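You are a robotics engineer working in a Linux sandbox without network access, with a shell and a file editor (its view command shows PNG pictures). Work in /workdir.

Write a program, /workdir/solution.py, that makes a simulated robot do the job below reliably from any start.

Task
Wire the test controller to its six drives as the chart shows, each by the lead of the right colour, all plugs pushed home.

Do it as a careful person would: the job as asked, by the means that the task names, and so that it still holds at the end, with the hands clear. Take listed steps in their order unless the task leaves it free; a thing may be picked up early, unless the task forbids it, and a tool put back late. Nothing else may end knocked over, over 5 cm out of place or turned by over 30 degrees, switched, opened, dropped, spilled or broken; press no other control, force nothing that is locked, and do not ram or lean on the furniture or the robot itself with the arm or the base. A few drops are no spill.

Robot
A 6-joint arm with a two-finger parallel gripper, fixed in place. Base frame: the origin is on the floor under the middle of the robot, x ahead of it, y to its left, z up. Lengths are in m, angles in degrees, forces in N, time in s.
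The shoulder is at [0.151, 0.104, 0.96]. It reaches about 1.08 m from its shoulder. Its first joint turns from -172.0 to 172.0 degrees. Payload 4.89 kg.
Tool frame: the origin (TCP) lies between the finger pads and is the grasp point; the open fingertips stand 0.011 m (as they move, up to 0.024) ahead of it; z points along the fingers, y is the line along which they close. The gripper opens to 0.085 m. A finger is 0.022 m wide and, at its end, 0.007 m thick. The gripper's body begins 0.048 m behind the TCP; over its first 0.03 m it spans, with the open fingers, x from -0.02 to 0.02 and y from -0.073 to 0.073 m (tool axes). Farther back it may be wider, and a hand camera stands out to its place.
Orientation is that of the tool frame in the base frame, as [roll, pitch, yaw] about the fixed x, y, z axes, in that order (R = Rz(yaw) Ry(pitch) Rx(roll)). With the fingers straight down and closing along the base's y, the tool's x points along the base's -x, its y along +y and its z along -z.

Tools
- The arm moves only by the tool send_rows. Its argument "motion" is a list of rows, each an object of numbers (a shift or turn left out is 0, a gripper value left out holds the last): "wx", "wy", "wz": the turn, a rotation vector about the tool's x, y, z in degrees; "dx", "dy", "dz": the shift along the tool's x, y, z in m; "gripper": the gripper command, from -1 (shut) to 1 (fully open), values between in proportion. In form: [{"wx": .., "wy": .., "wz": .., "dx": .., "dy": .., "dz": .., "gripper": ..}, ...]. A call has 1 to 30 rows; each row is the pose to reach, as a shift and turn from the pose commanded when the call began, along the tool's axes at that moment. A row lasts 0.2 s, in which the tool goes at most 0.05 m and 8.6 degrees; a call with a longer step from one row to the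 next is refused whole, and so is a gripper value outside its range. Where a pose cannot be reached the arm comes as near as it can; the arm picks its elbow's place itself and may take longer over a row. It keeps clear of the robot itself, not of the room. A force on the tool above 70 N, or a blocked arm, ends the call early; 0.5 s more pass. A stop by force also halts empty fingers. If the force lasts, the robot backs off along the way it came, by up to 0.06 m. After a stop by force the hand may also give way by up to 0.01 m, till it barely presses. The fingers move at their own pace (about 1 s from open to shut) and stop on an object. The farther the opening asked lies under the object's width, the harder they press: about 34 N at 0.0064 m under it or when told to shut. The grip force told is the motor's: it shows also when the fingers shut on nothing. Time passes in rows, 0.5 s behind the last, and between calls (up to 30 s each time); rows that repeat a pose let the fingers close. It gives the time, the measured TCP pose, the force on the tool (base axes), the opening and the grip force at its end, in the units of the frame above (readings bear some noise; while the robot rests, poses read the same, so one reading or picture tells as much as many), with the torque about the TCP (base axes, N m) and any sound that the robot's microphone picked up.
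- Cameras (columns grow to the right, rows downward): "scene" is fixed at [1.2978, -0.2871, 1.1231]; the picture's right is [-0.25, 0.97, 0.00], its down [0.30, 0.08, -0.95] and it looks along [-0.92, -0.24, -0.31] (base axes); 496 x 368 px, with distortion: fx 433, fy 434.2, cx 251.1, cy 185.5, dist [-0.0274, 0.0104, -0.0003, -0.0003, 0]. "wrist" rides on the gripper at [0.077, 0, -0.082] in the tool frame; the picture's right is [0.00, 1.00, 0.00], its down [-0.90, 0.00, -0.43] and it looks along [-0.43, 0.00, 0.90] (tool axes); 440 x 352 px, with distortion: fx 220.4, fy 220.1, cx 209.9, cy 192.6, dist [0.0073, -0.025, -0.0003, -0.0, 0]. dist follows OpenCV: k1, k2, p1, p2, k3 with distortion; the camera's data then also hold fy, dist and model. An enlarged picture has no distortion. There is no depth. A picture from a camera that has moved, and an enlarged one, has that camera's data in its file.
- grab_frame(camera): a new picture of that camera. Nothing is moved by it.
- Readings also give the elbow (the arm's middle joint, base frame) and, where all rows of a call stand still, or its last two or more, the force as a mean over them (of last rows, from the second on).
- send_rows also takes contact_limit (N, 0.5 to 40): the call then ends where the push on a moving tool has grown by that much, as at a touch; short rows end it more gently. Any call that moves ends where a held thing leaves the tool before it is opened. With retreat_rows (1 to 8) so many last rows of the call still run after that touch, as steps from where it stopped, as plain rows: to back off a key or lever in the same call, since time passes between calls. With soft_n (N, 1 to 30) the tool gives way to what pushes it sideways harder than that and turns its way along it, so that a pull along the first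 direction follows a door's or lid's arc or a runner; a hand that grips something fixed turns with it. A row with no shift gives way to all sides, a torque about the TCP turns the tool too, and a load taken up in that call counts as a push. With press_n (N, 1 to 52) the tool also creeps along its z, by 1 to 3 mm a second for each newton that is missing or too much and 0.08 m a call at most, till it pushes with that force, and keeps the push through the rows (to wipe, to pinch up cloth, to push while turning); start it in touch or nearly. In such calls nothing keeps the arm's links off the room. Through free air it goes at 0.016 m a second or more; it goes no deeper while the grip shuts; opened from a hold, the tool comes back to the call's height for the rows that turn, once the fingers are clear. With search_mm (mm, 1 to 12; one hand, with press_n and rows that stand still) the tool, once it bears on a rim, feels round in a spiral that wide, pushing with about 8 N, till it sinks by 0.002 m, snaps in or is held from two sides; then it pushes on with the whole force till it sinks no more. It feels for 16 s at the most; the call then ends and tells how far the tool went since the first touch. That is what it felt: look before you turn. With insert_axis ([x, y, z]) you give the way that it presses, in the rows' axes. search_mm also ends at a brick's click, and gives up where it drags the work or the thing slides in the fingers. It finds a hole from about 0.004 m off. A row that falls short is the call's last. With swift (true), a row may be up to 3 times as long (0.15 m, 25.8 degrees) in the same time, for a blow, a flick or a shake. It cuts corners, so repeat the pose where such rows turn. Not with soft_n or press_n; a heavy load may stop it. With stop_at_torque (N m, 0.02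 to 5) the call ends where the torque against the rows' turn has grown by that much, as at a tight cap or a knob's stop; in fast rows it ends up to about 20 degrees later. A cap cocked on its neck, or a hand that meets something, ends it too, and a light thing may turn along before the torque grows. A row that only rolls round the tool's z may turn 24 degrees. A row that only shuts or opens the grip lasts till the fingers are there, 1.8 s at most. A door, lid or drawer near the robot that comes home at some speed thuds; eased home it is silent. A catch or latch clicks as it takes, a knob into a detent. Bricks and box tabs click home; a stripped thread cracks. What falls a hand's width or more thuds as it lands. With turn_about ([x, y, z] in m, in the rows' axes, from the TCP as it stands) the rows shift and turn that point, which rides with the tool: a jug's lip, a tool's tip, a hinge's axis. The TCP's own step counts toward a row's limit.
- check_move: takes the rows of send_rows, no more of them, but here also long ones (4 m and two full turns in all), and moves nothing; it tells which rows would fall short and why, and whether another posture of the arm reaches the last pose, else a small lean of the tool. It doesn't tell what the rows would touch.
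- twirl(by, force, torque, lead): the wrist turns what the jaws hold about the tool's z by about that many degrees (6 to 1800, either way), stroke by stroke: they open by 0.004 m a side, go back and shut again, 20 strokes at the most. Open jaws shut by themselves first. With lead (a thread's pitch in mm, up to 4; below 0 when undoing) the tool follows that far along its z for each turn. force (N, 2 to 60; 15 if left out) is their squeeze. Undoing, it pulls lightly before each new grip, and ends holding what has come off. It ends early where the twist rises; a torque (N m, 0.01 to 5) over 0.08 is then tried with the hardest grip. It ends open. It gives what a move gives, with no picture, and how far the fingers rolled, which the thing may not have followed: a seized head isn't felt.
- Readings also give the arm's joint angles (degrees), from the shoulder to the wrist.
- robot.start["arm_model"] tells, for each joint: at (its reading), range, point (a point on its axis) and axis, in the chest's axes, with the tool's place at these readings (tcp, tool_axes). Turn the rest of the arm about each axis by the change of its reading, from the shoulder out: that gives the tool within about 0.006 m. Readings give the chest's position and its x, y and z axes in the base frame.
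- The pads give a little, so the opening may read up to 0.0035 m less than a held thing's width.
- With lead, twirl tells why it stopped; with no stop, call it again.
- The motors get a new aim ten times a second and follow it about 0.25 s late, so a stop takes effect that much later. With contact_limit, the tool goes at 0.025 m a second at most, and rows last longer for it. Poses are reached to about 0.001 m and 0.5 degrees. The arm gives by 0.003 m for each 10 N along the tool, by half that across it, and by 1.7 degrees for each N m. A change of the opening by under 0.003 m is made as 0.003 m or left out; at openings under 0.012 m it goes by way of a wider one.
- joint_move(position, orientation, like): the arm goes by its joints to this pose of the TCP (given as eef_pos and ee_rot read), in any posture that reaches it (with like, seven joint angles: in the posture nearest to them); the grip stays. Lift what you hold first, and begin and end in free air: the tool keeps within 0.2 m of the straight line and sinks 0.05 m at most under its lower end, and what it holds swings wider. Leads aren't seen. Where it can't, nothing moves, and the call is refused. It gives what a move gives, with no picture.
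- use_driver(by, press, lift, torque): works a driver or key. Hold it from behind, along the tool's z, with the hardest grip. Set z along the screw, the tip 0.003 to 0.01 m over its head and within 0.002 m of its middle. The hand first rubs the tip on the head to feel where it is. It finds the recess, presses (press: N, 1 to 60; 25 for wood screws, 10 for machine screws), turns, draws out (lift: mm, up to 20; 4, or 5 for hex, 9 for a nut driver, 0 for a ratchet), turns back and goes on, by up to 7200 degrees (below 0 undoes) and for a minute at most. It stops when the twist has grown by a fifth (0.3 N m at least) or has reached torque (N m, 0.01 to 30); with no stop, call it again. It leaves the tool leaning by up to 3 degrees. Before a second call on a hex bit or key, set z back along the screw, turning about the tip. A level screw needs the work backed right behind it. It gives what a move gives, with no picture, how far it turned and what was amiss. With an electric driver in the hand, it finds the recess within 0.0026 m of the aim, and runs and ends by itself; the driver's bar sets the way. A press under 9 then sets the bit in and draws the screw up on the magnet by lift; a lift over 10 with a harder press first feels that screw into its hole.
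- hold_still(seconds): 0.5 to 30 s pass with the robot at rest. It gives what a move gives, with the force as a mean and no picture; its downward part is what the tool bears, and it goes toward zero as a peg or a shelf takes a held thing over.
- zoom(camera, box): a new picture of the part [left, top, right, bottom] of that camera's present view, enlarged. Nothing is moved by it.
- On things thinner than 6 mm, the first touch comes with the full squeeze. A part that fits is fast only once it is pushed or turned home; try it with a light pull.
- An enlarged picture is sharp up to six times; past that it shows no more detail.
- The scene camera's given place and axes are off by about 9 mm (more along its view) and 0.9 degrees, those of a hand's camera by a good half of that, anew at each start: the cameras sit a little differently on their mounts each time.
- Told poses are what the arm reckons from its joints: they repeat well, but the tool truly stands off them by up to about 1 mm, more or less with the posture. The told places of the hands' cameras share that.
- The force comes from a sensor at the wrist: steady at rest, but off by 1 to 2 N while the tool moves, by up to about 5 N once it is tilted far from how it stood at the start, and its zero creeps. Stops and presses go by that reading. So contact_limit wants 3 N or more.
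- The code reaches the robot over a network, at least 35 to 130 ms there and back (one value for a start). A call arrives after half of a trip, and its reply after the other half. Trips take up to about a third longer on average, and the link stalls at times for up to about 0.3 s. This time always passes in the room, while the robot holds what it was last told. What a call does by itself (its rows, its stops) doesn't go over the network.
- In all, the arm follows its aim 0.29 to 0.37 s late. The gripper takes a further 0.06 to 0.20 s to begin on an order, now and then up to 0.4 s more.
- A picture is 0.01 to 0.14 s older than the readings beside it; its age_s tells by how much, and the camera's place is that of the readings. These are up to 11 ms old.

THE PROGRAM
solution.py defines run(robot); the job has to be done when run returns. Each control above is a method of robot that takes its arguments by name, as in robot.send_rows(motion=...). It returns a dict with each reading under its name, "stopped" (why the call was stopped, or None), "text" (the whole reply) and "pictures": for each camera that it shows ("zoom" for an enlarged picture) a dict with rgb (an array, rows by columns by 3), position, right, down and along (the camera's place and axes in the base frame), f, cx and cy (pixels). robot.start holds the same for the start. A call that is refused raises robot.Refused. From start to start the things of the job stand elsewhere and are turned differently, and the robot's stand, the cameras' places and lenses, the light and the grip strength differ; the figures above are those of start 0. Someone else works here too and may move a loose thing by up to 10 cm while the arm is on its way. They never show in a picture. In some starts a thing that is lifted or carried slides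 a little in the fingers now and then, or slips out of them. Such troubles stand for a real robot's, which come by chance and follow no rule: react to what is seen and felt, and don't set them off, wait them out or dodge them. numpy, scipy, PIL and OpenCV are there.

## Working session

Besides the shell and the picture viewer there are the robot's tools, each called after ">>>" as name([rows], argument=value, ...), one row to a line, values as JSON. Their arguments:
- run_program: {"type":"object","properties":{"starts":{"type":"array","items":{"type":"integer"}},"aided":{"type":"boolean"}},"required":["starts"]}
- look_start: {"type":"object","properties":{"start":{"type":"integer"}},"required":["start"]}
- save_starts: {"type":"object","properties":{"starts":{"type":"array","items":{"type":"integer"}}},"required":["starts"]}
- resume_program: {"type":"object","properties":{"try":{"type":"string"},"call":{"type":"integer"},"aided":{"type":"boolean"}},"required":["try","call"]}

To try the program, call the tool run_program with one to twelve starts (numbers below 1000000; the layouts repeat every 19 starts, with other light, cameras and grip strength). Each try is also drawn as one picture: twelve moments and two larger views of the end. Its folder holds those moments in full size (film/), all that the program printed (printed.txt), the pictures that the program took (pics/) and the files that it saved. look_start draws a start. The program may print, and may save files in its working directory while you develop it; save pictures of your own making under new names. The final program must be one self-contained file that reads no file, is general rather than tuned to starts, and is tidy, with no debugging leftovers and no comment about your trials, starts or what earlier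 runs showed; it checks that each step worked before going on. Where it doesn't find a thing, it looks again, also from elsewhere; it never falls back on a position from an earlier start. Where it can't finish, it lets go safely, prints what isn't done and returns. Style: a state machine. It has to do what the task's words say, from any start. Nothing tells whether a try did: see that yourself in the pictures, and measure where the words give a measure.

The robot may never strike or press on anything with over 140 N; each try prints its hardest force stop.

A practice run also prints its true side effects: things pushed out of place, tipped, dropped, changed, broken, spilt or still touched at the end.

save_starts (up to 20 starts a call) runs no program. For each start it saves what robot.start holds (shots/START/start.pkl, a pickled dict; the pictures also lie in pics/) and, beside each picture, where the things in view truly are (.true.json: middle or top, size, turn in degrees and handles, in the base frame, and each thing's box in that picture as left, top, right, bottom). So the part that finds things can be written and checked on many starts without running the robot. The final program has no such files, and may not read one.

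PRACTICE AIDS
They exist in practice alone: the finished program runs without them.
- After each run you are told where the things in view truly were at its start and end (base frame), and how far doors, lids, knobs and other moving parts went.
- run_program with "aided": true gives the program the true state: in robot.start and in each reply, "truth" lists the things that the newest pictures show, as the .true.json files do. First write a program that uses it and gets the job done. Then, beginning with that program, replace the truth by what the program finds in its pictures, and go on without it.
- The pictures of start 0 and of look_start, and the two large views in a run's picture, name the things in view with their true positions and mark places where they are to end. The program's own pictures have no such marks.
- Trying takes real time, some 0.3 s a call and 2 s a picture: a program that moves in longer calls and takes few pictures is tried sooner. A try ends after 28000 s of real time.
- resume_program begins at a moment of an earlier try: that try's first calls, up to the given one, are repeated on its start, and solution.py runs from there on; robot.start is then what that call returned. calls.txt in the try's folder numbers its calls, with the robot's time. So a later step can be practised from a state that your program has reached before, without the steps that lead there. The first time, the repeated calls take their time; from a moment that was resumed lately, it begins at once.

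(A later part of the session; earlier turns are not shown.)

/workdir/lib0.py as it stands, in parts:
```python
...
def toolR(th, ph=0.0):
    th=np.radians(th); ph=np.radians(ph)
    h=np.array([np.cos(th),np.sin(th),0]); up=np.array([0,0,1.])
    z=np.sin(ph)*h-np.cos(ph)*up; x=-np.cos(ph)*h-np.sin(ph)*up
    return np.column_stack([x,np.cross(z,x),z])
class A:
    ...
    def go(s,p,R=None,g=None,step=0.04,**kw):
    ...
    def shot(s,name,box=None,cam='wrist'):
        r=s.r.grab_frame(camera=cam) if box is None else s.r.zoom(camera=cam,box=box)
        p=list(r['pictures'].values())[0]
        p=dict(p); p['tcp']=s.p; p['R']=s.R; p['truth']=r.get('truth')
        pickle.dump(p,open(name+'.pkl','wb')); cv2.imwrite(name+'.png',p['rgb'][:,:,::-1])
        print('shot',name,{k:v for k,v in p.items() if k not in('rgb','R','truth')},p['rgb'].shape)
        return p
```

>>> run_program(starts=[0], aided=true)

```text
start 0: the program ran to its end; ended at 9 s after 12 calls; force stops 0; side effects: none; picture: runs/003_start0/film.png
truly, at the start (base frame, m): red lead middle [0.61, -0.352, 0.743]; red plug middle [0.647, -0.459, 0.748], turned -174.0 degrees; red plug middle [0.595, -0.465, 0.748], turned -174.0 degrees; green lead middle [0.356, -0.459, 0.743]; green plug middle [0.329, -0.569, 0.748], turned 153.0 degrees; green plug middle [0.283, -0.546, 0.748], turned 153.0 degrees; yellow lead middle [0.577, -0.46, 0.743]; yellow plug middle [0.623, -0.566, 0.748], turned 166.0 degrees; yellow plug middle [0.572, -0.553, 0.748], turned 166.0 degrees; orange lead middle [0.225, -0.405, 0.743]; orange plug middle [0.204, -0.516, 0.748], turned 156.0 degrees; orange plug middle [0.157, -0.495, 0.748], turned 156.0 degrees; purple lead middle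 [0.75, -0.373, 0.743]; purple plug middle [0.8, -0.474, 0.748], turned -167.0 degrees; purple plug middle [0.75, -0.486, 0.748], turned -167.0 degrees; white lead middle [0.452, -0.411, 0.743]
truly, at the end (base frame, m): red lead middle [0.61, -0.352, 0.743]; red plug middle [0.647, -0.459, 0.748], turned -174.0 degrees; red plug middle [0.595, -0.465, 0.748], turned -174.0 degrees; green lead middle [0.356, -0.459, 0.743]; green plug middle [0.329, -0.569, 0.748], turned 153.0 degrees; green plug middle [0.283, -0.546, 0.748], turned 153.0 degrees; yellow lead middle [0.577, -0.46, 0.743]; yellow plug middle [0.623, -0.566, 0.748], turned 166.0 degrees; yellow plug middle [0.572, -0.553, 0.748], turned 166.0 degrees; orange lead middle [0.225, -0.405, 0.743]; orange plug middle [0.204, -0.516, 0.748], turned 156.0 degrees; orange plug middle [0.157, -0.495, 0.748], turned 156.0 degrees; purple lead middle [0.75, -0.373, 0.743]; purple plug middle [0.8, -0.474, 0.748], turned -167.0 degrees; purple plug middle [0.75, -0.486, 0.748], turned -167.0 degrees; white lead middle [0.452, -0.411, 0.743]
ray([ 4.000e-04, -7.027e-01,  7.115e-01]), 'along': array([-0.0012, -0.7115, -0.7027]), 'f': 220.4, 'cx': 209.9, 'cy': 192.6, 'fy': 220.1, 'dist': array([ 0.0073, -0.025 , -0.0003, -0.    ,  0.    ]), 'model': 'radial', 'age_s': 0.042, 'tcp': array([ 0.4793, -0.5498,  0.8603])} (352, 440, 3)
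shot b1 {'position': array([ 0.4792, -0.4503,  0.9105]), 'right': array([ 1.0e+00, -6.0e-04, -1.1e-03]), 'down': array([ 4.000e-04, -7.026e-01,  7.116e-01]), 'along': array([-0.0012, -0.7116, -0.7026]), 'f': 436.5, 'cx': 199.5, 'cy': 264.4, 'age_s': 0.052, 'tcp': array([ 0.4793, -0.5498,  0.8603])} (351, 440, 3)
shot b2 {'position': array([ 0.4792, -0.4502,  0.9105]), 'right': array([ 1.0e+00, -6.0e-04, -1.1e-03]), 'down': array([ 4.000e-04, -7.025e-01,  7.117e-01]), 'along': array([-0.0012, -0.7117, -0.7025]), 'f': 1286.1, 'cx': 178.5, 'cy': 540.8, 'age_s': 0.029, 'tcp': array([ 0.4793, -0.5498,  0.8603])} (351, 440, 3)
shot b3 {'position': array([ 0.4792, -0.4502,  0.9105]), 'right': array([ 1.e+00, -6.e-04, -1.e-03]), 'down': array([ 4.000e-04, -7.024e-01,  7.117e-01]), 'along': array([-0.0011, -0.7117, -0.7024]), 'f': 195.4, 'cx': 203.6, 'cy': 197.3, 'age_s': 0.04, 'tcp': array([ 0.4793, -0.5498,  0.8603])} (351, 440, 3)
go [ 0.572 -0.553  0.81 ] -> [0.572, -0.5536, 0.8103] [180.0, 0.2, 75.8] [-0.2, -1.3, 0.1] [0.17, -0.01, 0.01] 0.0853 0.0 None [-57.4, 46.1, 0.0, 75.1, 121.2, 90.1, 46.8] []
shot c0 {'position': array([ 0.5904, -0.479 ,  0.8915]), 'right': array([ 0.9697, -0.2447,  0.001 ]), 'down': array([-0.221 , -0.8741,  0.4324]), 'along': array([-0.1048, -0.4195, -0.9017]), 'f': 220.4, 'cx': 209.9, 'cy': 192.6, 'fy': 220.1, 'dist': array([ 0.0073, -0.025 , -0.0003, -0.    ,  0.    ]), 'model': 'radial', 'age_s': 0.039, 'tcp': array([ 0.572 , -0.5536,  0.8103])} (352, 440, 3)
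shot c1 {'position': array([ 0.5905, -0.4789,  0.8915]), 'right': array([ 0.9697, -0.2445,  0.0013]), 'down': array([-0.221 , -0.8741,  0.4325]), 'along': array([-0.1046, -0.4196, -0.9017]), 'f': 878.1, 'cx': 219.5, 'cy': 289.2, 'age_s': 0.026, 'tcp': array([ 0.572 , -0.5536,  0.8103])} (351, 440, 3)
shot s0 {'position': array([ 1.2978, -0.2871,  1.1231]), 'right': array([-0.2492,  0.9684,  0.    ]), 'down': array([ 0.2981,  0.0767, -0.9514]), 'along': array([-0.9214, -0.2371, -0.3078]), 'f': 433.0, 'cx': 251.1, 'cy': 185.5, 'fy': 434.2, 'dist': array([-0.0274,  0.0104, -0.0003, -0.0003,  0.    ]), 'model': 'radial', 'age_s': 0.036, 'tcp': array([ 0.572 , -0.5536,  0.8103])} (368, 496, 3)
```

```bash
cd /workdir; ls -R runs/003_start0 | head -50; head -c 2500 runs/003_start0/printed.txt; cat runs/003_start0/calls.txt | cut -c1-200; cat > mm.py <<'E'
import sys, cv2, numpy as np
# mm.py out ncols scale files...
out=sys.argv[1]; nc=int(sys.argv[2]); sc=float(sys.argv[3]); fs=sys.argv[4:]
ims=[cv2.imread(f) for f in fs]
W=int(ims[0].shape[1]*sc); H=int(ims[0].shape[0]*sc)
ims=[cv2.putText(cv2.resize(i,(W,H),interpolation=cv2.INTER_CUBIC if sc>=1 else cv2.INTER_AREA),f.split('/')[-1][:-4],(4,14),0,0.5,(0,0,255),1) for i,f in zip(ims,fs)]
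while len(ims)%nc: ims.append(np.zeros_like(ims[0]))
cv2.imwrite(out,np.vstack([np.hstack(ims[i:i+nc]) for i in range(0,len(ims),nc)]))
E
cd runs/003_start0; python3 ../../mm.py ../../tmp/v.png 3 1.3 a0.png a1.png b0.png b1.png b2.png c0.png c1.png s0.png
```

```text
runs/003_start0:
a0.pkl
a0.png
a1.pkl
a1.png
b0.pkl
b0.png
b1.pkl
b1.png
b2.pkl
b2.png
b3.pkl
b3.png
c0.pkl
c0.png
c1.pkl
c1.png
calls.txt
film
film.png
pics
printed.txt
s0.pkl
s0.png
solution.py

runs/003_start0/film:
00_0s.png
01_0s.png
02_6s.png
03_6s.png
04_6s.png
05_6s.png
06_9s.png
07_9s.png
08_9s.png
09_9s.png
10_9s.png
11_9s.png

runs/003_start0/pics:
000_scene.json
000_scene.png
000_wrist.json
000_wrist.png
002_wrist.json
002_wrist.png
003_zoom.json
003_zoom.png
006_wrist.json
dict_keys(['stopped', 'text', 't', 'eef_pos', 'ee_rot', 'ft_force', 'ft_torque', 'finger_gap', 'grip_force', 'joint angles', 'elbow', 'chest position', 'chest axes', 'truth', 'pictures', 'arm_model'])
go [ 0.5  -0.45  1.1 ] -> [0.4995, -0.4499, 1.0997] [179.8, -0.1, 90.1] [0.7, -0.4, -0.8] [0.06, 0.13, 0.0] 0.0853 0.0 None [-58.1, 16.8, 0.0, 76.9, 93.8, 89.8, 31.9] []
t: 3.4
eef_pos: [0.4995, -0.4499, 1.0997]
ee_rot: [179.8, -0.1, 90.1]
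ft_force: [0.7, -0.4, -0.8]
ft_torque: [0.06, 0.13, 0.0]
finger_gap: 0.0853
grip_force: 0.0
joint angles: [-58.1, 16.8, 0.0, 76.9, 93.8, 89.8, 31.9]
elbow: [0.131, -0.101, 1.3669]
joints allow a turn about the tool's z of: [140.0, -200.0]
chest position: [-0.0001, -0.0, 0.9601]
chest axes: [[1.0, 0.0, 0.0], [0.0, 1.0, 0.0], [0.0, 0.0, 1.0]]
dict_keys(['stopped', 'text', 't', 'eef_pos', 'ee_rot', 'ft_force', 'ft_torque', 'finger_gap', 'grip_force', 'joint angles', 'elbow', "joints allow a turn about the tool's z of", 'chest position', 'chest axes', 'truth', 'pictures'])
shot a0 {'position': array([ 0.4989, -0.3735,  1.1812]), 'right': array([1.    , 0.0021, 0.005 ]), 'down': array([-3.000e-04, -9.032e-01,  4.291e-01]), 'along': array([ 0.0054, -0.4291, -0.9032]), 'f': 220.4, 'cx': 209.9, 'cy': 192.6, 'fy': 220.1, 'dist': array([ 0.0073, -0.025 , -0.0003, -0.    ,  0.    ]), 'model': 'radial', 'age_s': 0.034, 'tcp': array([ 0.4995, -0.4499,  1.0997])} (352, 440, 3)
shot a1 {'position': array([ 0.4989, -0.3734,  1.1812]), 'right': array([1.    , 0.0024, 0.005 ]), 'down': array([ 1.000e-04, -9.031e-01,  4.294e-01]), 'along': array([ 0.0055, -0.4293, -0.9031]), 'f': 398.7, 'cx': 418.0, 'cy': 380.8, 'age_s': 0.041, 'tcp': array([ 0.4995, -0.4499,  1.0997])} (351, 440, 3)
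go [ 0.48 -0.55  0.86] -> [0.4793, -0.5498, 0.8603] [-179.9, 19.9, 90.0] [0.5, -0.7, -0.3] [0.07, 0.04, 0.0] 0.0853 0.0 None [-60.4, 32.2, 0.0, 99.7, 149.3, 99.8, 28.1] []
shot b0 {'position': array([ 0.4792, -0.4503,  0.9105]), 'right': array([ 1.0e+00, -6.0e-04, -1.2e-03]), 'down': array([ 4.000e-04, -7.027e-01,  7.115e-01]), 'along': array([-0.0012, -0.7115, -0.7027]), 'f': 220.4, 'cx': 209.9, 'cy': 192.6, 'fy': 220.1, 'dist': array([ 0.0073, -0.025 , -0.0003, -0.    ,  0.    ]), 'model': 'radial', 'age_s': 0.042, 'tcp': array([ 0.4793, -0.5498,  0.8603])} (352, 440, 3)
shot b1 {'position': array([ 0.4792, -0.4503,  0.9105]), 'right': array([ 1.0e+00, -6.0e-04, -1.1e-03]), 'down': array([ 4.000e-04, -7.026e-01,  7.116e-01]), 'along': array([-0.0012, -0.7116, -1 3.4 s send_rows
2 3.5 s grab_frame
3 3.6 s zoom
4 6.0 s send_rows
5 6.1 s grab_frame
6 6.2 s zoom
7 6.3 s zoom
8 6.4 s zoom
9 8.2 s send_rows
10 8.3 s grab_frame
11 8.4 s zoom
12 8.5 s grab_frame
```

View /workdir/tmp/v.png

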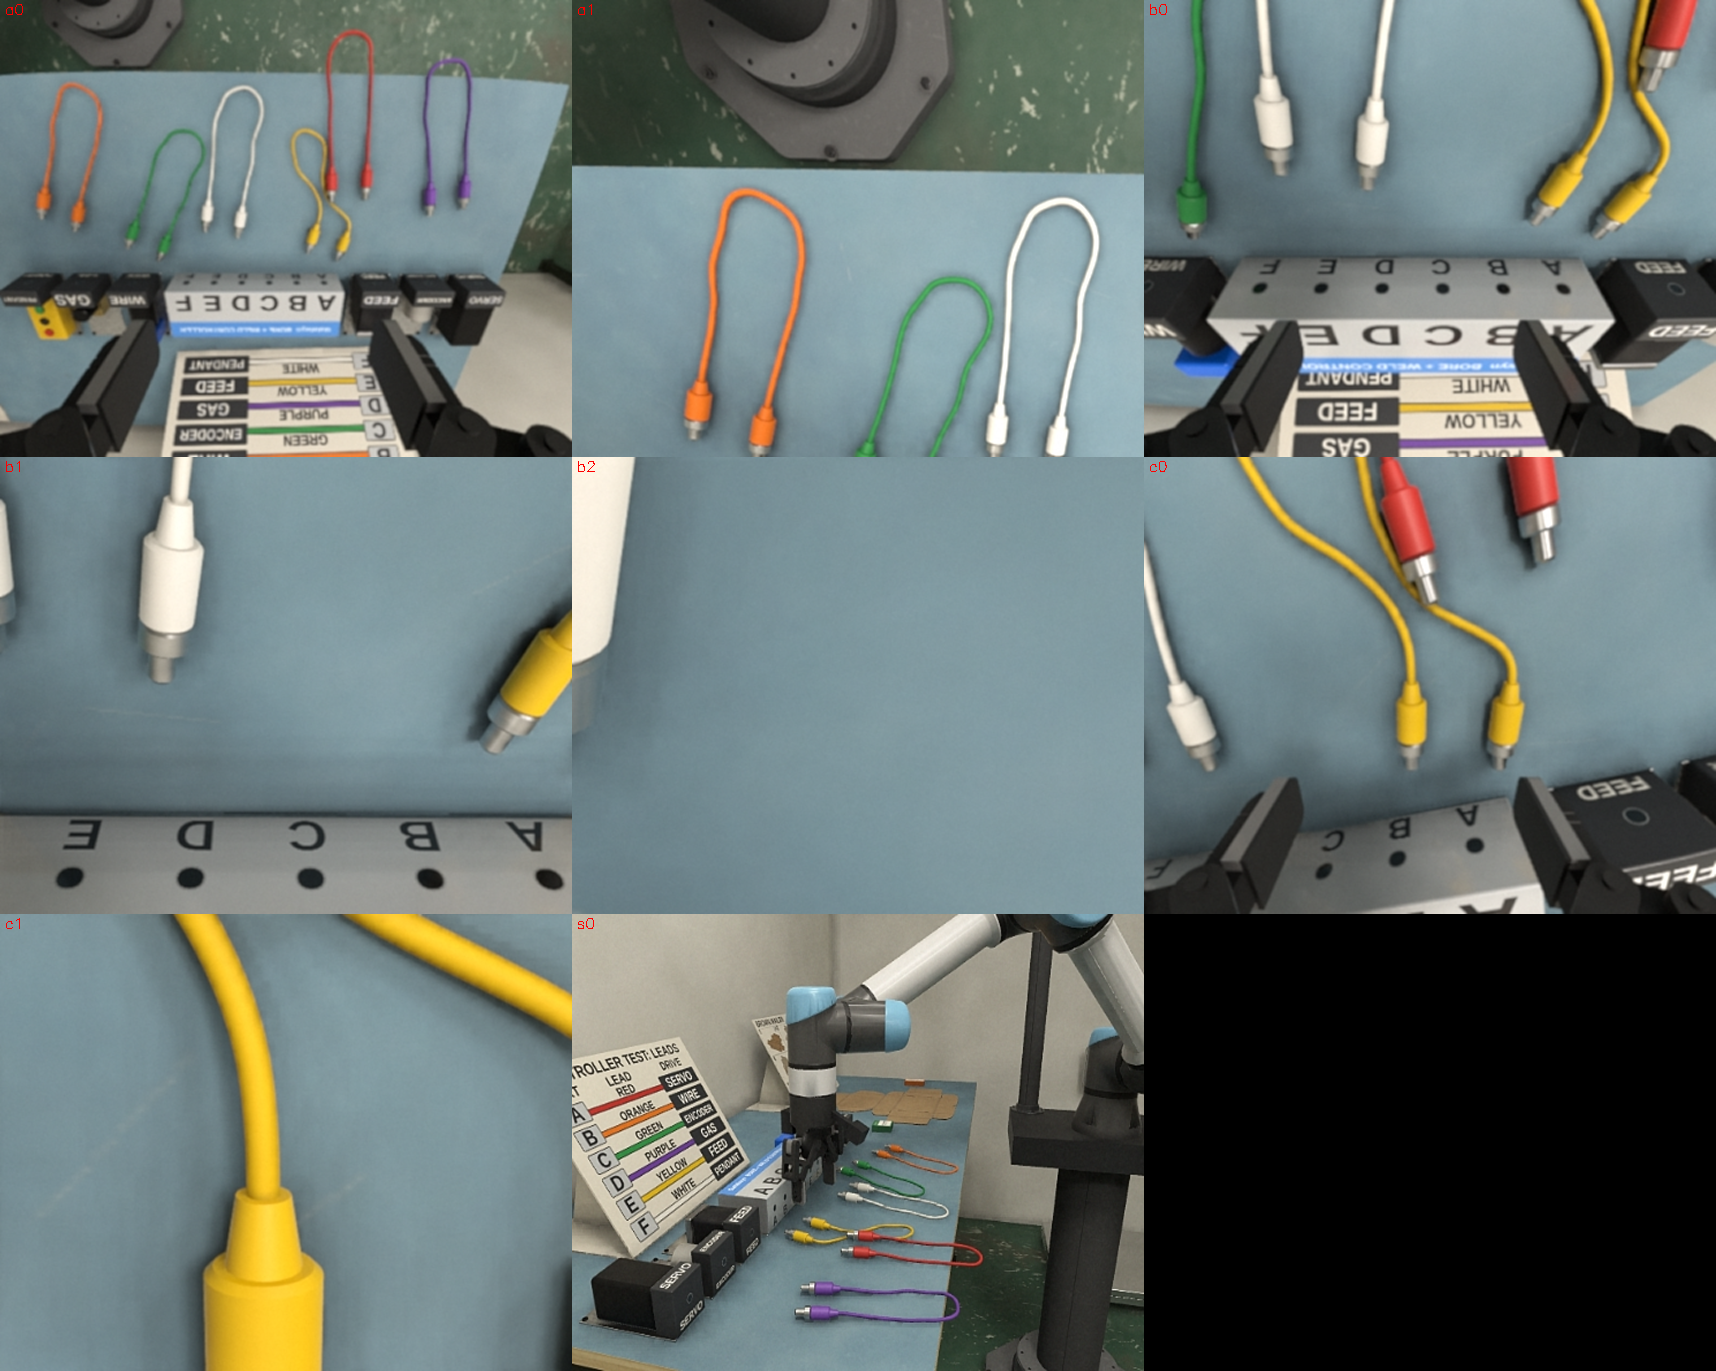

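```bash
cd /workdir; cat >> lib0.py <<'E'
def project(c,P):
    d=np.asarray(P,float)-c['position']
    x=d@c['right']; y=d@c['down']; z=d@c['along']
    x=x/z; y=y/z
    if 'dist' in c:
        k1,k2,p1,p2,k3=c['dist']; r2=x*x+y*y; k=1+k1*r2+k2*r2**2+k3*r2**3
        x,y=x*k+2*p1*x*y+p2*(r2+2*x*x), y*k+p1*(r2+2*y*y)+2*p2*x*y
    return np.stack([c['f']*x+c['cx'],c.get('fy',c['f'])*y+c['cy']],-1)
def ray(c,uv):
    uv=np.asarray(uv,float)
    K=np.array([[c['f'],0,c['cx']],[0,c.get('fy',c['f']),c['cy']],[0,0,1]])
    n=cv2.undistortPoints(uv.reshape(-1,1,2),K,np.array(c.get('dist',np.zeros(5)),float)).reshape(-1,2)
    d=n[:,:1]*c['right']+n[:,1:]*c['down']+c['along']
    return (d/np.linalg.norm(d,axis=1,keepdims=True)).reshape(uv.shape[:-1]+(3,))
def ortho(c,o,u,v,nu,nv,res):
    a,b=np.meshgrid(np.arange(nu)*res,np.arange(nv)*res)
    P=np.asarray(o)+a[...,None]*np.asarray(u)+b[...,None]*np.asarray(v)
    uv=project(c,P).astype(np.float32)
    return cv2.remap(c['rgb'],uv[...,0],uv[...,1],cv2.INTER_CUBIC)
def zbox(c,P,z):
    u,v=project(c,P); w,h=440/z,352/z
    l=np.clip(u-w/2,0,440-w); t=np.clip(v-h/2,0,352-h)
    return [int(l),int(t),int(l+w),int(t+h)]
E
sed -i "s/        print('shot',name.*$/        pass/" lib0.py
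cat lib0.py > solution.py; cat >> solution.py <<'E'
def run(robot):
    a=A(robot)
    a.go([0.5,-0.45,1.0],toolR(-90))
    for i,x in enumerate([0.8,0.68,0.56,0.44,0.32,0.2]):
        a.go([x,-0.56,0.85],toolR(-90,30))
        c=a.shot(f'a{i}')
        a.shot(f'az{i}',zbox(c,[x,-0.62,0.78],3))
    a.go([0.572,-0.553,0.85],toolR(-104,0))
    a.go([0.572,-0.56,0.80],toolR(-104,0))
    c=a.shot('c0')
    a.shot('c1',zbox(c,[0.572,-0.553,0.748],3))
    a.go([0.572,-0.553,0.86],toolR(-104,0))
    a.go([0.80,-0.474,0.86],toolR(-77,0))
    a.go([0.80,-0.474,0.80],toolR(-77,-25))
    c=a.shot('d0')
    a.shot('d1',zbox(c,[0.80,-0.474,0.748],3))
    a.go([0.80,-0.474,0.86],toolR(-77,0))
    a.go([0.80,-0.474,0.86],toolR(-170,0))
    a.go([0.80,-0.474,0.79],toolR(-170,20))
    c=a.shot('e0')
    a.shot('e1',zbox(c,[0.80,-0.474,0.748],3))
E
```

```text
(no output)
```

>>> run_program(starts=[0])

```text
start 0: the program ran to its end; ended at 33 s after 33 calls; force stops 0; side effects: none; picture: runs/004_start0/film.png
truly, at the start (base frame, m): red lead middle [0.61, -0.352, 0.743]; red plug middle [0.647, -0.459, 0.748], turned -174.0 degrees; red plug middle [0.595, -0.465, 0.748], turned -174.0 degrees; green lead middle [0.356, -0.459, 0.743]; green plug middle [0.329, -0.569, 0.748], turned 153.0 degrees; green plug middle [0.283, -0.546, 0.748], turned 153.0 degrees; yellow lead middle [0.577, -0.46, 0.743]; yellow plug middle [0.623, -0.566, 0.748], turned 166.0 degrees; yellow plug middle [0.572, -0.553, 0.748], turned 166.0 degrees; orange lead middle [0.225, -0.405, 0.743]; orange plug middle [0.204, -0.516, 0.748], turned 156.0 degrees; orange plug middle [0.157, -0.495, 0.748], turned 156.0 degrees; purple lead middle [0.75, -0.373, 0.743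]; purple plug middle [0.8, -0.474, 0.748], turned -167.0 degrees; purple plug middle [0.75, -0.486, 0.748], turned -167.0 degrees; white lead middle [0.452, -0.411, 0.743]
truly, at the end (base frame, m): red lead middle [0.61, -0.352, 0.743]; red plug middle [0.647, -0.459, 0.748], turned -174.0 degrees; red plug middle [0.595, -0.465, 0.748], turned -174.0 degrees; green lead middle [0.356, -0.459, 0.743]; green plug middle [0.329, -0.569, 0.748], turned 153.0 degrees; green plug middle [0.283, -0.546, 0.748], turned 153.0 degrees; yellow lead middle [0.577, -0.46, 0.743]; yellow plug middle [0.623, -0.566, 0.748], turned 166.0 degrees; yellow plug middle [0.572, -0.553, 0.748], turned 166.0 degrees; orange lead middle [0.225, -0.405, 0.743]; orange plug middle [0.204, -0.516, 0.748], turned 156.0 degrees; orange plug middle [0.157, -0.495, 0.748], turned 156.0 degrees; purple lead middle [0.75, -0.373, 0.743]; purple plug middle [0.8, -0.474, 0.748], turned -167.0 degrees; purple plug middle [0.75, -0.486, 0.748], turned -167.0 degrees; white lead middle [0.452, -0.411, 0.743]
0.0853 0.0 None [-58.0, 19.5, 0.0, 88.2, 107.6, 89.8, 31.9] []
go [ 0.8  -0.56  0.85] -> [0.7995, -0.5606, 0.8495] [-179.8, 30.0, 89.9] [1.0, -0.7, -0.7] [-0.01, 0.06, -0.05] 0.0853 0.1 None [-39.7, 64.4, 0.0, 43.3, 127.7, 112.8, 46.4] []
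go [ 0.68 -0.56  0.85] -> [0.6799, -0.5607, 0.8503] [179.9, 29.9, 89.9] [0.7, -1.4, -1.0] [0.12, 0.05, -0.04] 0.0853 0.0 None [-45.5, 49.9, 0.0, 72.7, 145.0, 110.4, 40.4] []
go [ 0.56 -0.56  0.85] -> [0.5604, -0.5597, 0.85] [180.0, 30.2, 90.2] [1.4, -1.1, -0.6] [0.08, 0.11, -0.08] 0.0853 0.0 None [-52.8, 40.2, 0.0, 92.9, 158.0, 107.6, 33.0] []
go [ 0.44 -0.56  0.85] -> [0.4395, -0.5599, 0.8502] [180.0, 29.9, 89.8] [1.3, -0.8, -0.7] [0.06, 0.13, -0.07] 0.0853 0.1 None [-62.5, 32.5, 0.0, 108.3, 167.8, 103.4, 24.5] []
go [ 0.32 -0.56  0.85] -> [0.32, -0.5606, 0.8494] [179.9, 30.0, 89.9] [1.2, -0.9, -0.7] [0.04, 0.09, -0.05] 0.0853 0.1 None [-74.6, 26.8, 0.0, 120.2, 176.2, 97.5, 13.5] []
go [ 0.2  -0.56  0.85] -> [0.2006, -0.5601, 0.851] [179.9, 30.1, 89.9] [1.3, -1.0, -0.2] [0.1, 0.1, -0.06] 0.0853 0.0 None [-89.2, 22.5, 0.0, 128.3, 180.9, 90.3, 0.8] []
go [ 0.572 -0.553  0.85 ] -> [0.5717, -0.551, 0.8485] [-179.9, 0.0, 76.4] [0.9, -0.9, -0.8] [0.11, 0.13, -0.02] 0.0853 0.0 None [-57.4, 43.3, 0.0, 73.8, 117.1, 90.1, 46.3] []
go [ 0.572 -0.56   0.8  ] -> [0.5721, -0.5605, 0.7996] [180.0, 0.1, 75.9] [-0.4, -1.7, -0.2] [0.23, -0.05, 0.0] 0.0853 0.0 None [-57.8, 47.5, 0.0, 74.2, 121.7, 90.0, 46.4] []
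go [ 0.572 -0.553  0.86 ] -> [0.5722, -0.5527, 0.8604] [180.0, 0.1, 75.9] [0.2, -0.3, -0.5] [0.04, 0.03, -0.03] 0.0853 0.0 None [-57.4, 42.7, 0.0, 73.1, 115.8, 90.1, 46.7] []
go [ 0.8   -0.474  0.86 ] -> [0.7998, -0.4736, 0.8598] [179.9, -0.1, 103.0] [0.3, -0.7, -0.4] [0.09, 0.03, -0.01] 0.0853 0.0 None [-41.5, 63.2, 0.0, 34.2, 97.4, 89.8, 35.6] []
go [ 0.8   -0.474  0.8  ] -> [0.7986, -0.4739, 0.83] [179.9, -12.5, 102.9] [-0.1, -0.2, 0.1] [0.02, 0.01, -0.02] 0.0853 0.1 None [-43.4, 80.3, 0.0, 1.9, 71.8, 83.0, 33.0] []
go [ 0.8   -0.474  0.86 ] -> [0.7996, -0.4737, 0.8591] [179.9, -0.2, 103.0] [0.3, -1.1, -0.9] [0.15, 0.03, -0.01] 0.0853 0.0 None [-41.5, 63.3, 0.0, 34.1, 97.2, 89.8, 35.5] []
go [ 0.8   -0.474  0.86 ] -> [0.8003, -0.4743, 0.8606] [179.9, 0.0, 10.2] [0.9, -0.6, -0.5] [0.09, 0.12, 0.0] 0.0853 0.0 None [-41.4, 63.2, 0.0, 34.0, 97.4, 90.1, 128.4] []
go [ 0.8   -0.474  0.79 ] -> [0.7994, -0.4736, 0.8139] [179.8, 13.3, 10.1] [1.2, -1.7, 1.3] [0.27, 0.1, -0.03] 0.0853 0.1 None [-38.6, 81.8, 0.0, 1.8, 74.9, 100.1, 132.0] []
```

```bash
cd /workdir/runs/004_start0; python3 ../../mm.py ../../tmp/v.png 4 1.05 a0.png az0.png a1.png az1.png a3.png az3.png a5.png az5.png c1.png d1.png e0.png e1.png
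```

```text
(no output)
```

View /workdir/tmp/v.png

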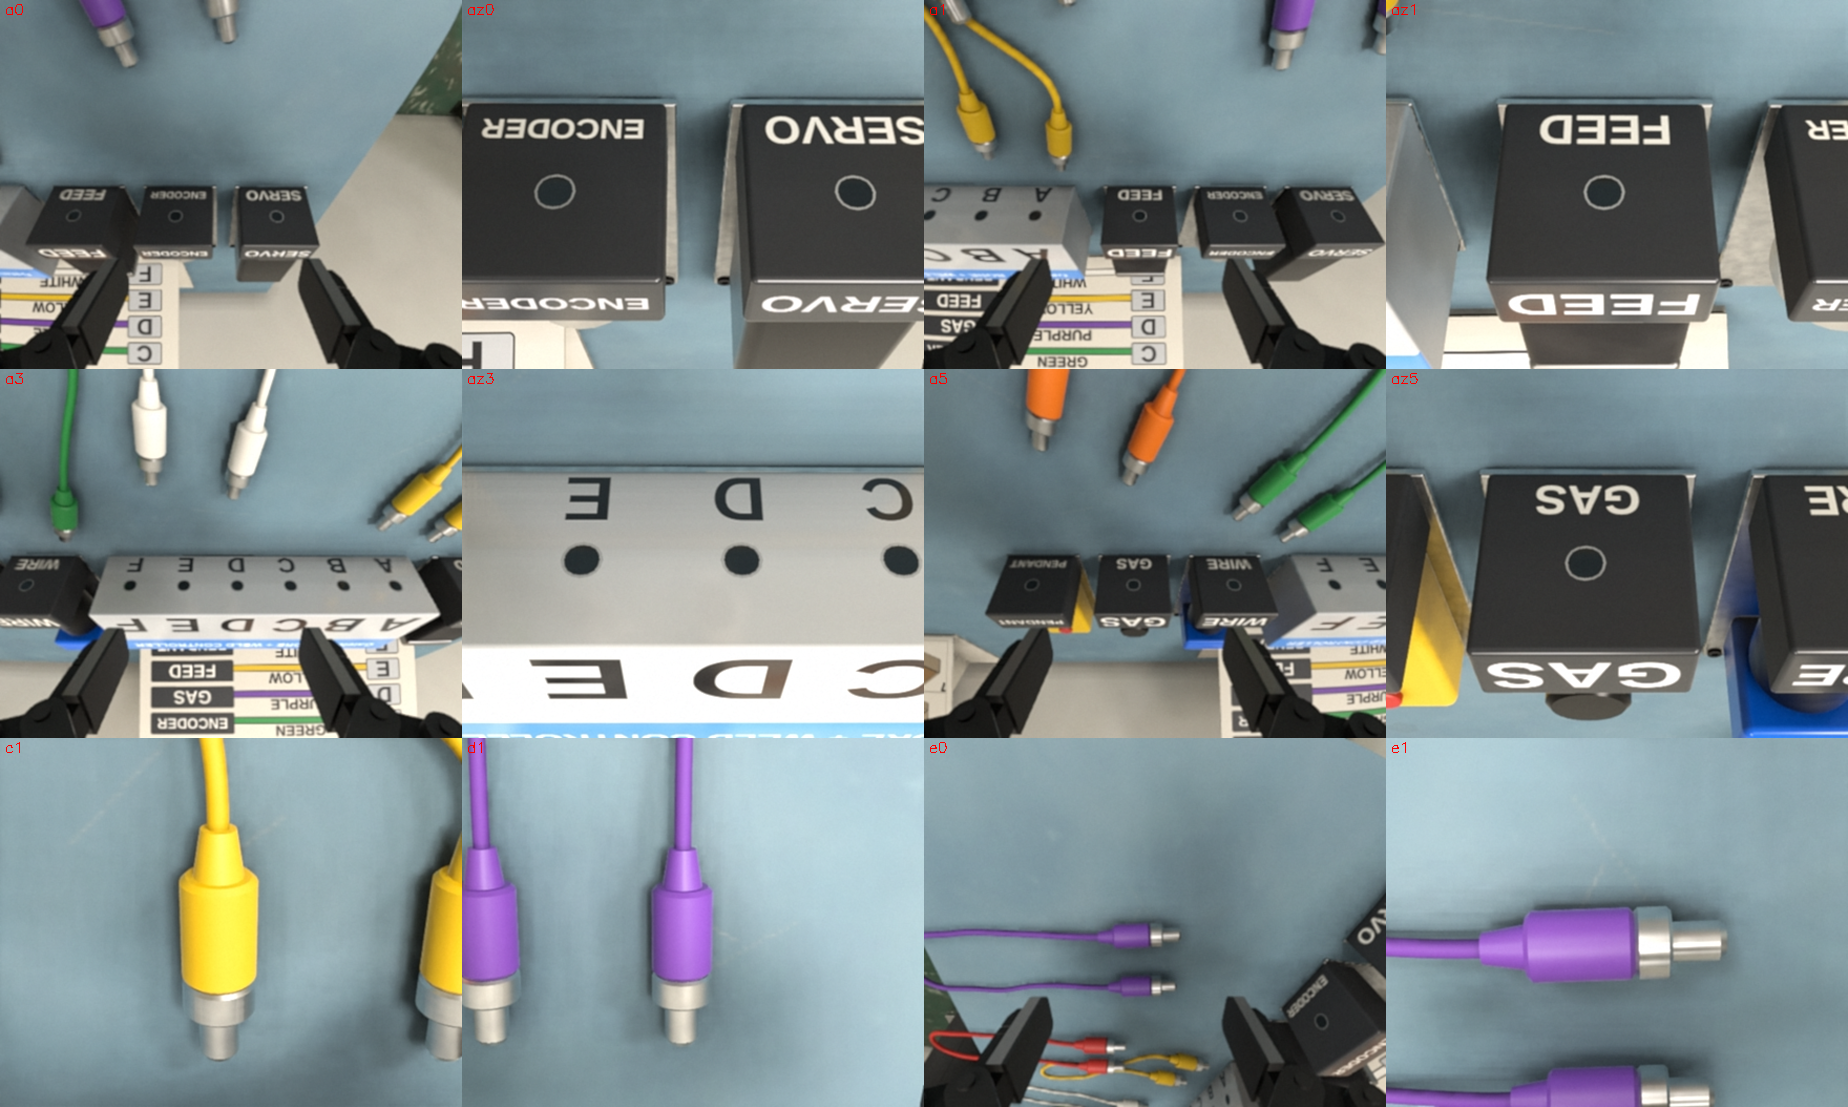

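```bash
cd /workdir; cat > t1.py <<'E'
from lib0 import *
np.set_printoptions(precision=4,suppress=True)
D='runs/004_start0/'
L=lambda n: pickle.load(open(D+n+'.pkl','rb'))
th=np.radians(-77); h=np.array([np.cos(th),np.sin(th),0]); l=np.array([-h[1],h[0],0])
ims=[]
for n in ['e1','d1']:
    im=ortho(L(n),np.array([0.8,-0.474,0.748])-0.04*h-0.015*l,h,l,800,300,0.0001)
    for i in range(0,800,50): cv2.line(im,(i,0),(i,20 if i%100 else 40),(255,0,0),1)
    for i in range(0,300,50): cv2.line(im,(0,i),(20,i),(255,0,0),1)
    ims.append(im)
# sockets
def tri(obs):
    Am=np.zeros((3,3)); b=np.zeros(3)
    for n,uv in obs:
        c=L(n); d=ray(c,uv); M=np.eye(3)-np.outer(d,d); Am+=M; b+=M@c['position']
    return np.linalg.solve(Am,b)
s=1/1.05
print('servo',tri([('a0',(277*s,216*s)),('a1',((1338-924)*s,216*s))]))
print('enc',tri([('a0',(175*s,216*s)),('a1',((1240-924)*s,216*s))]))
print('feed',tri([('a0',(73*s,216*s)),('a1',((1140-924)*s,216*s))]))
print('F',tri([('a3',(129*s,(585-369)*s)),('a5',((1334-924)*s,(585-369)*s))]))
print('wire',tri([('a3',(26*s,(585-369)*s)),('a5',((1234-924)*s,(585-369)*s))]))
print('A',tri([('a3',(395*s,(585-369)*s)),('a1',((1035-924)*s,216*s))]))
cv2.imwrite('tmp/v.png',np.hstack(ims)[:,:,::-1])
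E
python3 t1.py
```

```text
servo [ 0.8465 -0.6228  0.78  ]
enc [ 0.7603 -0.6204  0.7812]
feed [ 0.6761 -0.6179  0.7826]
F [ 0.3618 -0.6209  0.7812]
wire [ 0.2751 -0.6188  0.7822]
A [ 0.5874 -0.6209  0.7809]
```

View /workdir/tmp/v.png

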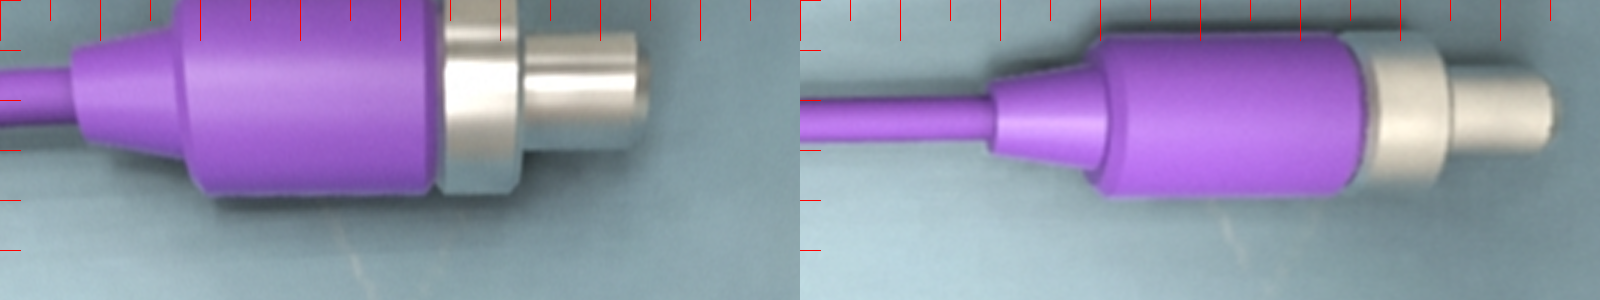

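```bash
cd /workdir; cat lib0.py > solution.py; cat >> solution.py <<'E'
def G(gap): return gap/0.085*2-1
def run(robot):
    a=A(robot)
    a.go([0.5,-0.45,1.0],toolR(-90),g=G(0.032))
    th=-84; h=np.array([np.cos(np.radians(th)),np.sin(np.radians(th)),0])
    P=np.array([0.647,-0.459,0.748])-0.005*h
    a.go(P+[0,0,0.07],toolR(th))
    a.shot('f0')
    a.go(P+[0,0,0.025],toolR(th))
    r=a.go(P+[0,0,0.005],toolR(th),step=0.003,contact_limit=5)
    print(r['text'])
    a.go(a.p+[0,0,0.004])
    c=a.shot('f1')
    r=robot.send_rows(motion=[{'gripper':-1}]); a.last=r; print(r['text'])
    c=a.shot('f2'); a.shot('f2z',zbox(c,P,3))
    a.go(a.p+[0,0,0.06])
    c=a.shot('f3'); a.shot('f3z',zbox(c,a.p-[0,0,0.019],3))
    a.shot('s0',cam='scene')
    S=np.array([0.5874,-0.6209,0.781])
    a.go(S+[0,0.09,0.04],toolR(-90))
    a.go(S+[0,0.032+0.02,0.019],toolR(-90))
    c=a.shot('f4'); a.shot('f4z',zbox(c,S+[0,0.03,0],3)); a.shot('f4zz',zbox(c,S+[0,0.02,0],6))
    a.shot('s1',cam='scene')
E
```

```text
(no output)
```

>>> run_program(starts=[0], aided=true)

```text
start 0: the program ran to its end; ended at 17 s after 20 calls; force stops 0; side effects: rig red lead a is still touched; picture: runs/005_start0/film.png
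truly, at the start (base frame, m): red lead middle [0.61, -0.352, 0.743]; red plug middle [0.647, -0.459, 0.748], turned -174.0 degrees; red plug middle [0.595, -0.465, 0.748], turned -174.0 degrees; green lead middle [0.356, -0.459, 0.743]; green plug middle [0.329, -0.569, 0.748], turned 153.0 degrees; green plug middle [0.283, -0.546, 0.748], turned 153.0 degrees; yellow lead middle [0.577, -0.46, 0.743]; yellow plug middle [0.623, -0.566, 0.748], turned 166.0 degrees; yellow plug middle [0.572, -0.553, 0.748], turned 166.0 degrees; orange lead middle [0.225, -0.405, 0.743]; orange plug middle [0.204, -0.516, 0.748], turned 156.0 degrees; orange plug middle [0.157, -0.495, 0.748], turned 156.0 degrees; purple lead middle [0.75, -0.373, 0.743]; purple plug middle [0.8, -0.474, 0.748], turned -167.0 degrees; purple plug middle [0.75, -0.486, 0.748], turned -167.0 degrees; white lead middle [0.452, -0.411, 0.743]
truly, at the end (base frame, m): red lead middle [0.627, -0.437, 0.754]; red plug middle [0.587, -0.574, 0.781], turned -180.0 degrees; red plug middle [0.591, -0.466, 0.748], turned -167.0 degrees; green lead middle [0.356, -0.459, 0.743]; green plug middle [0.329, -0.569, 0.748], turned 153.0 degrees; green plug middle [0.283, -0.546, 0.748], turned 153.0 degrees; yellow lead middle [0.576, -0.461, 0.743]; yellow plug middle [0.623, -0.566, 0.748], turned 167.0 degrees; yellow plug middle [0.572, -0.553, 0.748], turned 166.0 degrees; orange lead middle [0.225, -0.405, 0.743]; orange plug middle [0.204, -0.516, 0.748], turned 156.0 degrees; orange plug middle [0.157, -0.495, 0.748], turned 156.0 degrees; purple lead middle [0.75, -0.373, 0.743]; purple plug middle [0.8, -0.474, 0.748], turned -167.0 degrees; purple plug middle [0.75, -0.486, 0.748], turned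 -167.0 degrees; white lead middle [0.452, -0.411, 0.743]
.2] [0.8, -0.3, -0.3] [0.05, 0.15, 0.0] 0.0323 0.0 None [-58.0, 19.5, 0.0, 88.2, 107.6, 89.9, 31.8] []
go [ 0.6465 -0.454   0.818 ] -> [0.6467, -0.4542, 0.818] [-179.7, 0.1, 95.7] [0.6, -0.5, -0.2] [0.05, 0.08, 0.0] 0.0323 0.1 None [-48.1, 44.1, 0.0, 77.4, 121.4, 90.3, 36.2] []
go [ 0.6465 -0.454   0.773 ] -> [0.6463, -0.4546, 0.7727] [179.7, 0.1, 96.2] [0.9, -0.7, -0.1] [0.09, 0.13, 0.02] 0.0323 0.0 None [-48.3, 47.4, 0.0, 79.0, 126.7, 89.8, 35.5] []
go [ 0.6465 -0.454   0.753 ] -> [0.6464, -0.4543, 0.7632] [179.8, 0.1, 96.2] [0.3, -1.6, 0.7] [0.16, 0.03, 0.01] 0.0323 0.0 stopped in row 6: the force on the tool changed by as much as was asked; the commanded pose now lies on the row's line, as far along as the tool got [-48.2, 48.3, 0.0, 79.1, 127.6, 89.8, 35.6] []
t: 8.7
eef_pos: [0.6464, -0.4543, 0.7632]
ee_rot: [179.8, 0.1, 96.2]
ft_force: [0.3, -1.6, 0.7]
ft_torque: [0.16, 0.03, 0.01]
finger_gap: 0.0323
grip_force: 0.0
joint angles: [-48.2, 48.3, 0.0, 79.1, 127.6, 89.8, 35.6]
elbow: [0.276, -0.232, 1.2431]
joints allow a turn about the tool's z of: [140.0, -210.0]
chest position: [-0.0001, -0.0, 0.9601]
chest axes: [[1.0, 0.0, 0.0], [0.0, 1.0, 0.0], [0.0, 0.0, 1.0]]
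stopped in row 6: the force on the tool changed by as much as was asked; the commanded pose now lies on the row's line, as far along as the tool got
go [ 0.6464 -0.4543  0.7672] -> [0.6463, -0.4547, 0.7672] [-179.8, -0.3, 95.7] [1.2, -1.4, -0.3] [0.2, 0.18, -0.01] 0.0323 0.1 None [-48.2, 48.1, 0.0, 78.5, 126.2, 90.0, 36.1] []
t: 11.3
eef_pos: [0.6464, -0.4546, 0.7674]
ee_rot: [-179.9, -0.2, 95.8]
ft_force: [1.1, -1.2, 0.3]
mean force: [1.2, -1.13, -0.06]
ft_torque: [0.16, 0.18, -0.01]
finger_gap: 0.016
grip_force: 34.0
joint angles: [-48.2, 48.1, 0.0, 78.6, 126.4, 90.0, 36.1]
elbow: [0.2759, -0.231, 1.2439]
joints allow a turn about the tool's z of: [140.0, -210.0]
chest position: [-0.0001, -0.0, 0.9601]
chest axes: [[1.0, 0.0, 0.0], [0.0, 1.0, 0.0], [0.0, 0.0, 1.0]]
go [ 0.6464 -0.4546  0.8274] -> [0.6465, -0.4542, 0.8274] [-179.9, -0.2, 95.8] [0.8, -0.6, -0.3] [0.07, 0.11, -0.01] 0.016 33.8 None [-48.2, 43.5, 0.0, 76.9, 120.2, 90.0, 36.1] []
go [ 0.5874 -0.5309  0.821 ] -> [0.5871, -0.5312, 0.8203] [179.9, -0.1, 90.1] [1.7, -0.6, -0.8] [0.1, 0.25, -0.01] 0.016 34.0 None [-55.6, 44.7, 0.0, 76.0, 120.7, 89.8, 34.3] []
go [ 0.5874 -0.5689  0.8   ] -> [0.5874, -0.5692, 0.8006] [179.9, 0.3, 90.1] [0.0, -0.6, 0.0] [0.1, -0.01, 0.0] 0.016 33.3 None [-57.1, 49.4, 0.0, 70.3, 120.0, 90.0, 32.8] []
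```

```bash
cd /workdir/runs/005_start0; grep -v -e chest -e elbow -e "joint" printed.txt | cut -c1-170; python3 ../../mm.py ../../tmp/v.png 4 1.05 f0.png f1.png f2.png f2z.png f3.png f3z.png f4.png f4z.png f4zz.png s0.png s1.png
```

```text
go [ 0.5  -0.45  1.  ] -> [0.4998, -0.4499, 0.9997] [179.9, -0.1, 90.2] [0.8, -0.3, -0.3] [0.05, 0.15, 0.0] 0.0323 0.0 None [-58.0, 19.5, 0.0, 88.2, 107.6, 89.9, 31.8] []
go [ 0.6465 -0.454   0.818 ] -> [0.6467, -0.4542, 0.818] [-179.7, 0.1, 95.7] [0.6, -0.5, -0.2] [0.05, 0.08, 0.0] 0.0323 0.1 None [-48.1, 44.1, 0.0, 77.4, 121.4, 90.3, 36.
go [ 0.6465 -0.454   0.773 ] -> [0.6463, -0.4546, 0.7727] [179.7, 0.1, 96.2] [0.9, -0.7, -0.1] [0.09, 0.13, 0.02] 0.0323 0.0 None [-48.3, 47.4, 0.0, 79.0, 126.7, 89.8, 35
go [ 0.6465 -0.454   0.753 ] -> [0.6464, -0.4543, 0.7632] [179.8, 0.1, 96.2] [0.3, -1.6, 0.7] [0.16, 0.03, 0.01] 0.0323 0.0 stopped in row 6: the force on the tool change
t: 8.7
eef_pos: [0.6464, -0.4543, 0.7632]
ee_rot: [179.8, 0.1, 96.2]
ft_force: [0.3, -1.6, 0.7]
ft_torque: [0.16, 0.03, 0.01]
finger_gap: 0.0323
grip_force: 0.0
stopped in row 6: the force on the tool changed by as much as was asked; the commanded pose now lies on the row's line, as far along as the tool got
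go [ 0.6464 -0.4543  0.7672] -> [0.6463, -0.4547, 0.7672] [-179.8, -0.3, 95.7] [1.2, -1.4, -0.3] [0.2, 0.18, -0.01] 0.0323 0.1 None [-48.2, 48.1, 0.0, 78.5, 126.2, 90.0, 
t: 11.3
eef_pos: [0.6464, -0.4546, 0.7674]
ee_rot: [-179.9, -0.2, 95.8]
ft_force: [1.1, -1.2, 0.3]
mean force: [1.2, -1.13, -0.06]
ft_torque: [0.16, 0.18, -0.01]
finger_gap: 0.016
grip_force: 34.0
go [ 0.6464 -0.4546  0.8274] -> [0.6465, -0.4542, 0.8274] [-179.9, -0.2, 95.8] [0.8, -0.6, -0.3] [0.07, 0.11, -0.01] 0.016 33.8 None [-48.2, 43.5, 0.0, 76.9, 120.2, 90.0,
go [ 0.5874 -0.5309  0.821 ] -> [0.5871, -0.5312, 0.8203] [179.9, -0.1, 90.1] [1.7, -0.6, -0.8] [0.1, 0.25, -0.01] 0.016 34.0 None [-55.6, 44.7, 0.0, 76.0, 120.7, 89.8, 3
go [ 0.5874 -0.5689  0.8   ] -> [0.5874, -0.5692, 0.8006] [179.9, 0.3, 90.1] [0.0, -0.6, 0.0] [0.1, -0.01, 0.0] 0.016 33.3 None [-57.1, 49.4, 0.0, 70.3, 120.0, 90.0, 32.8
```

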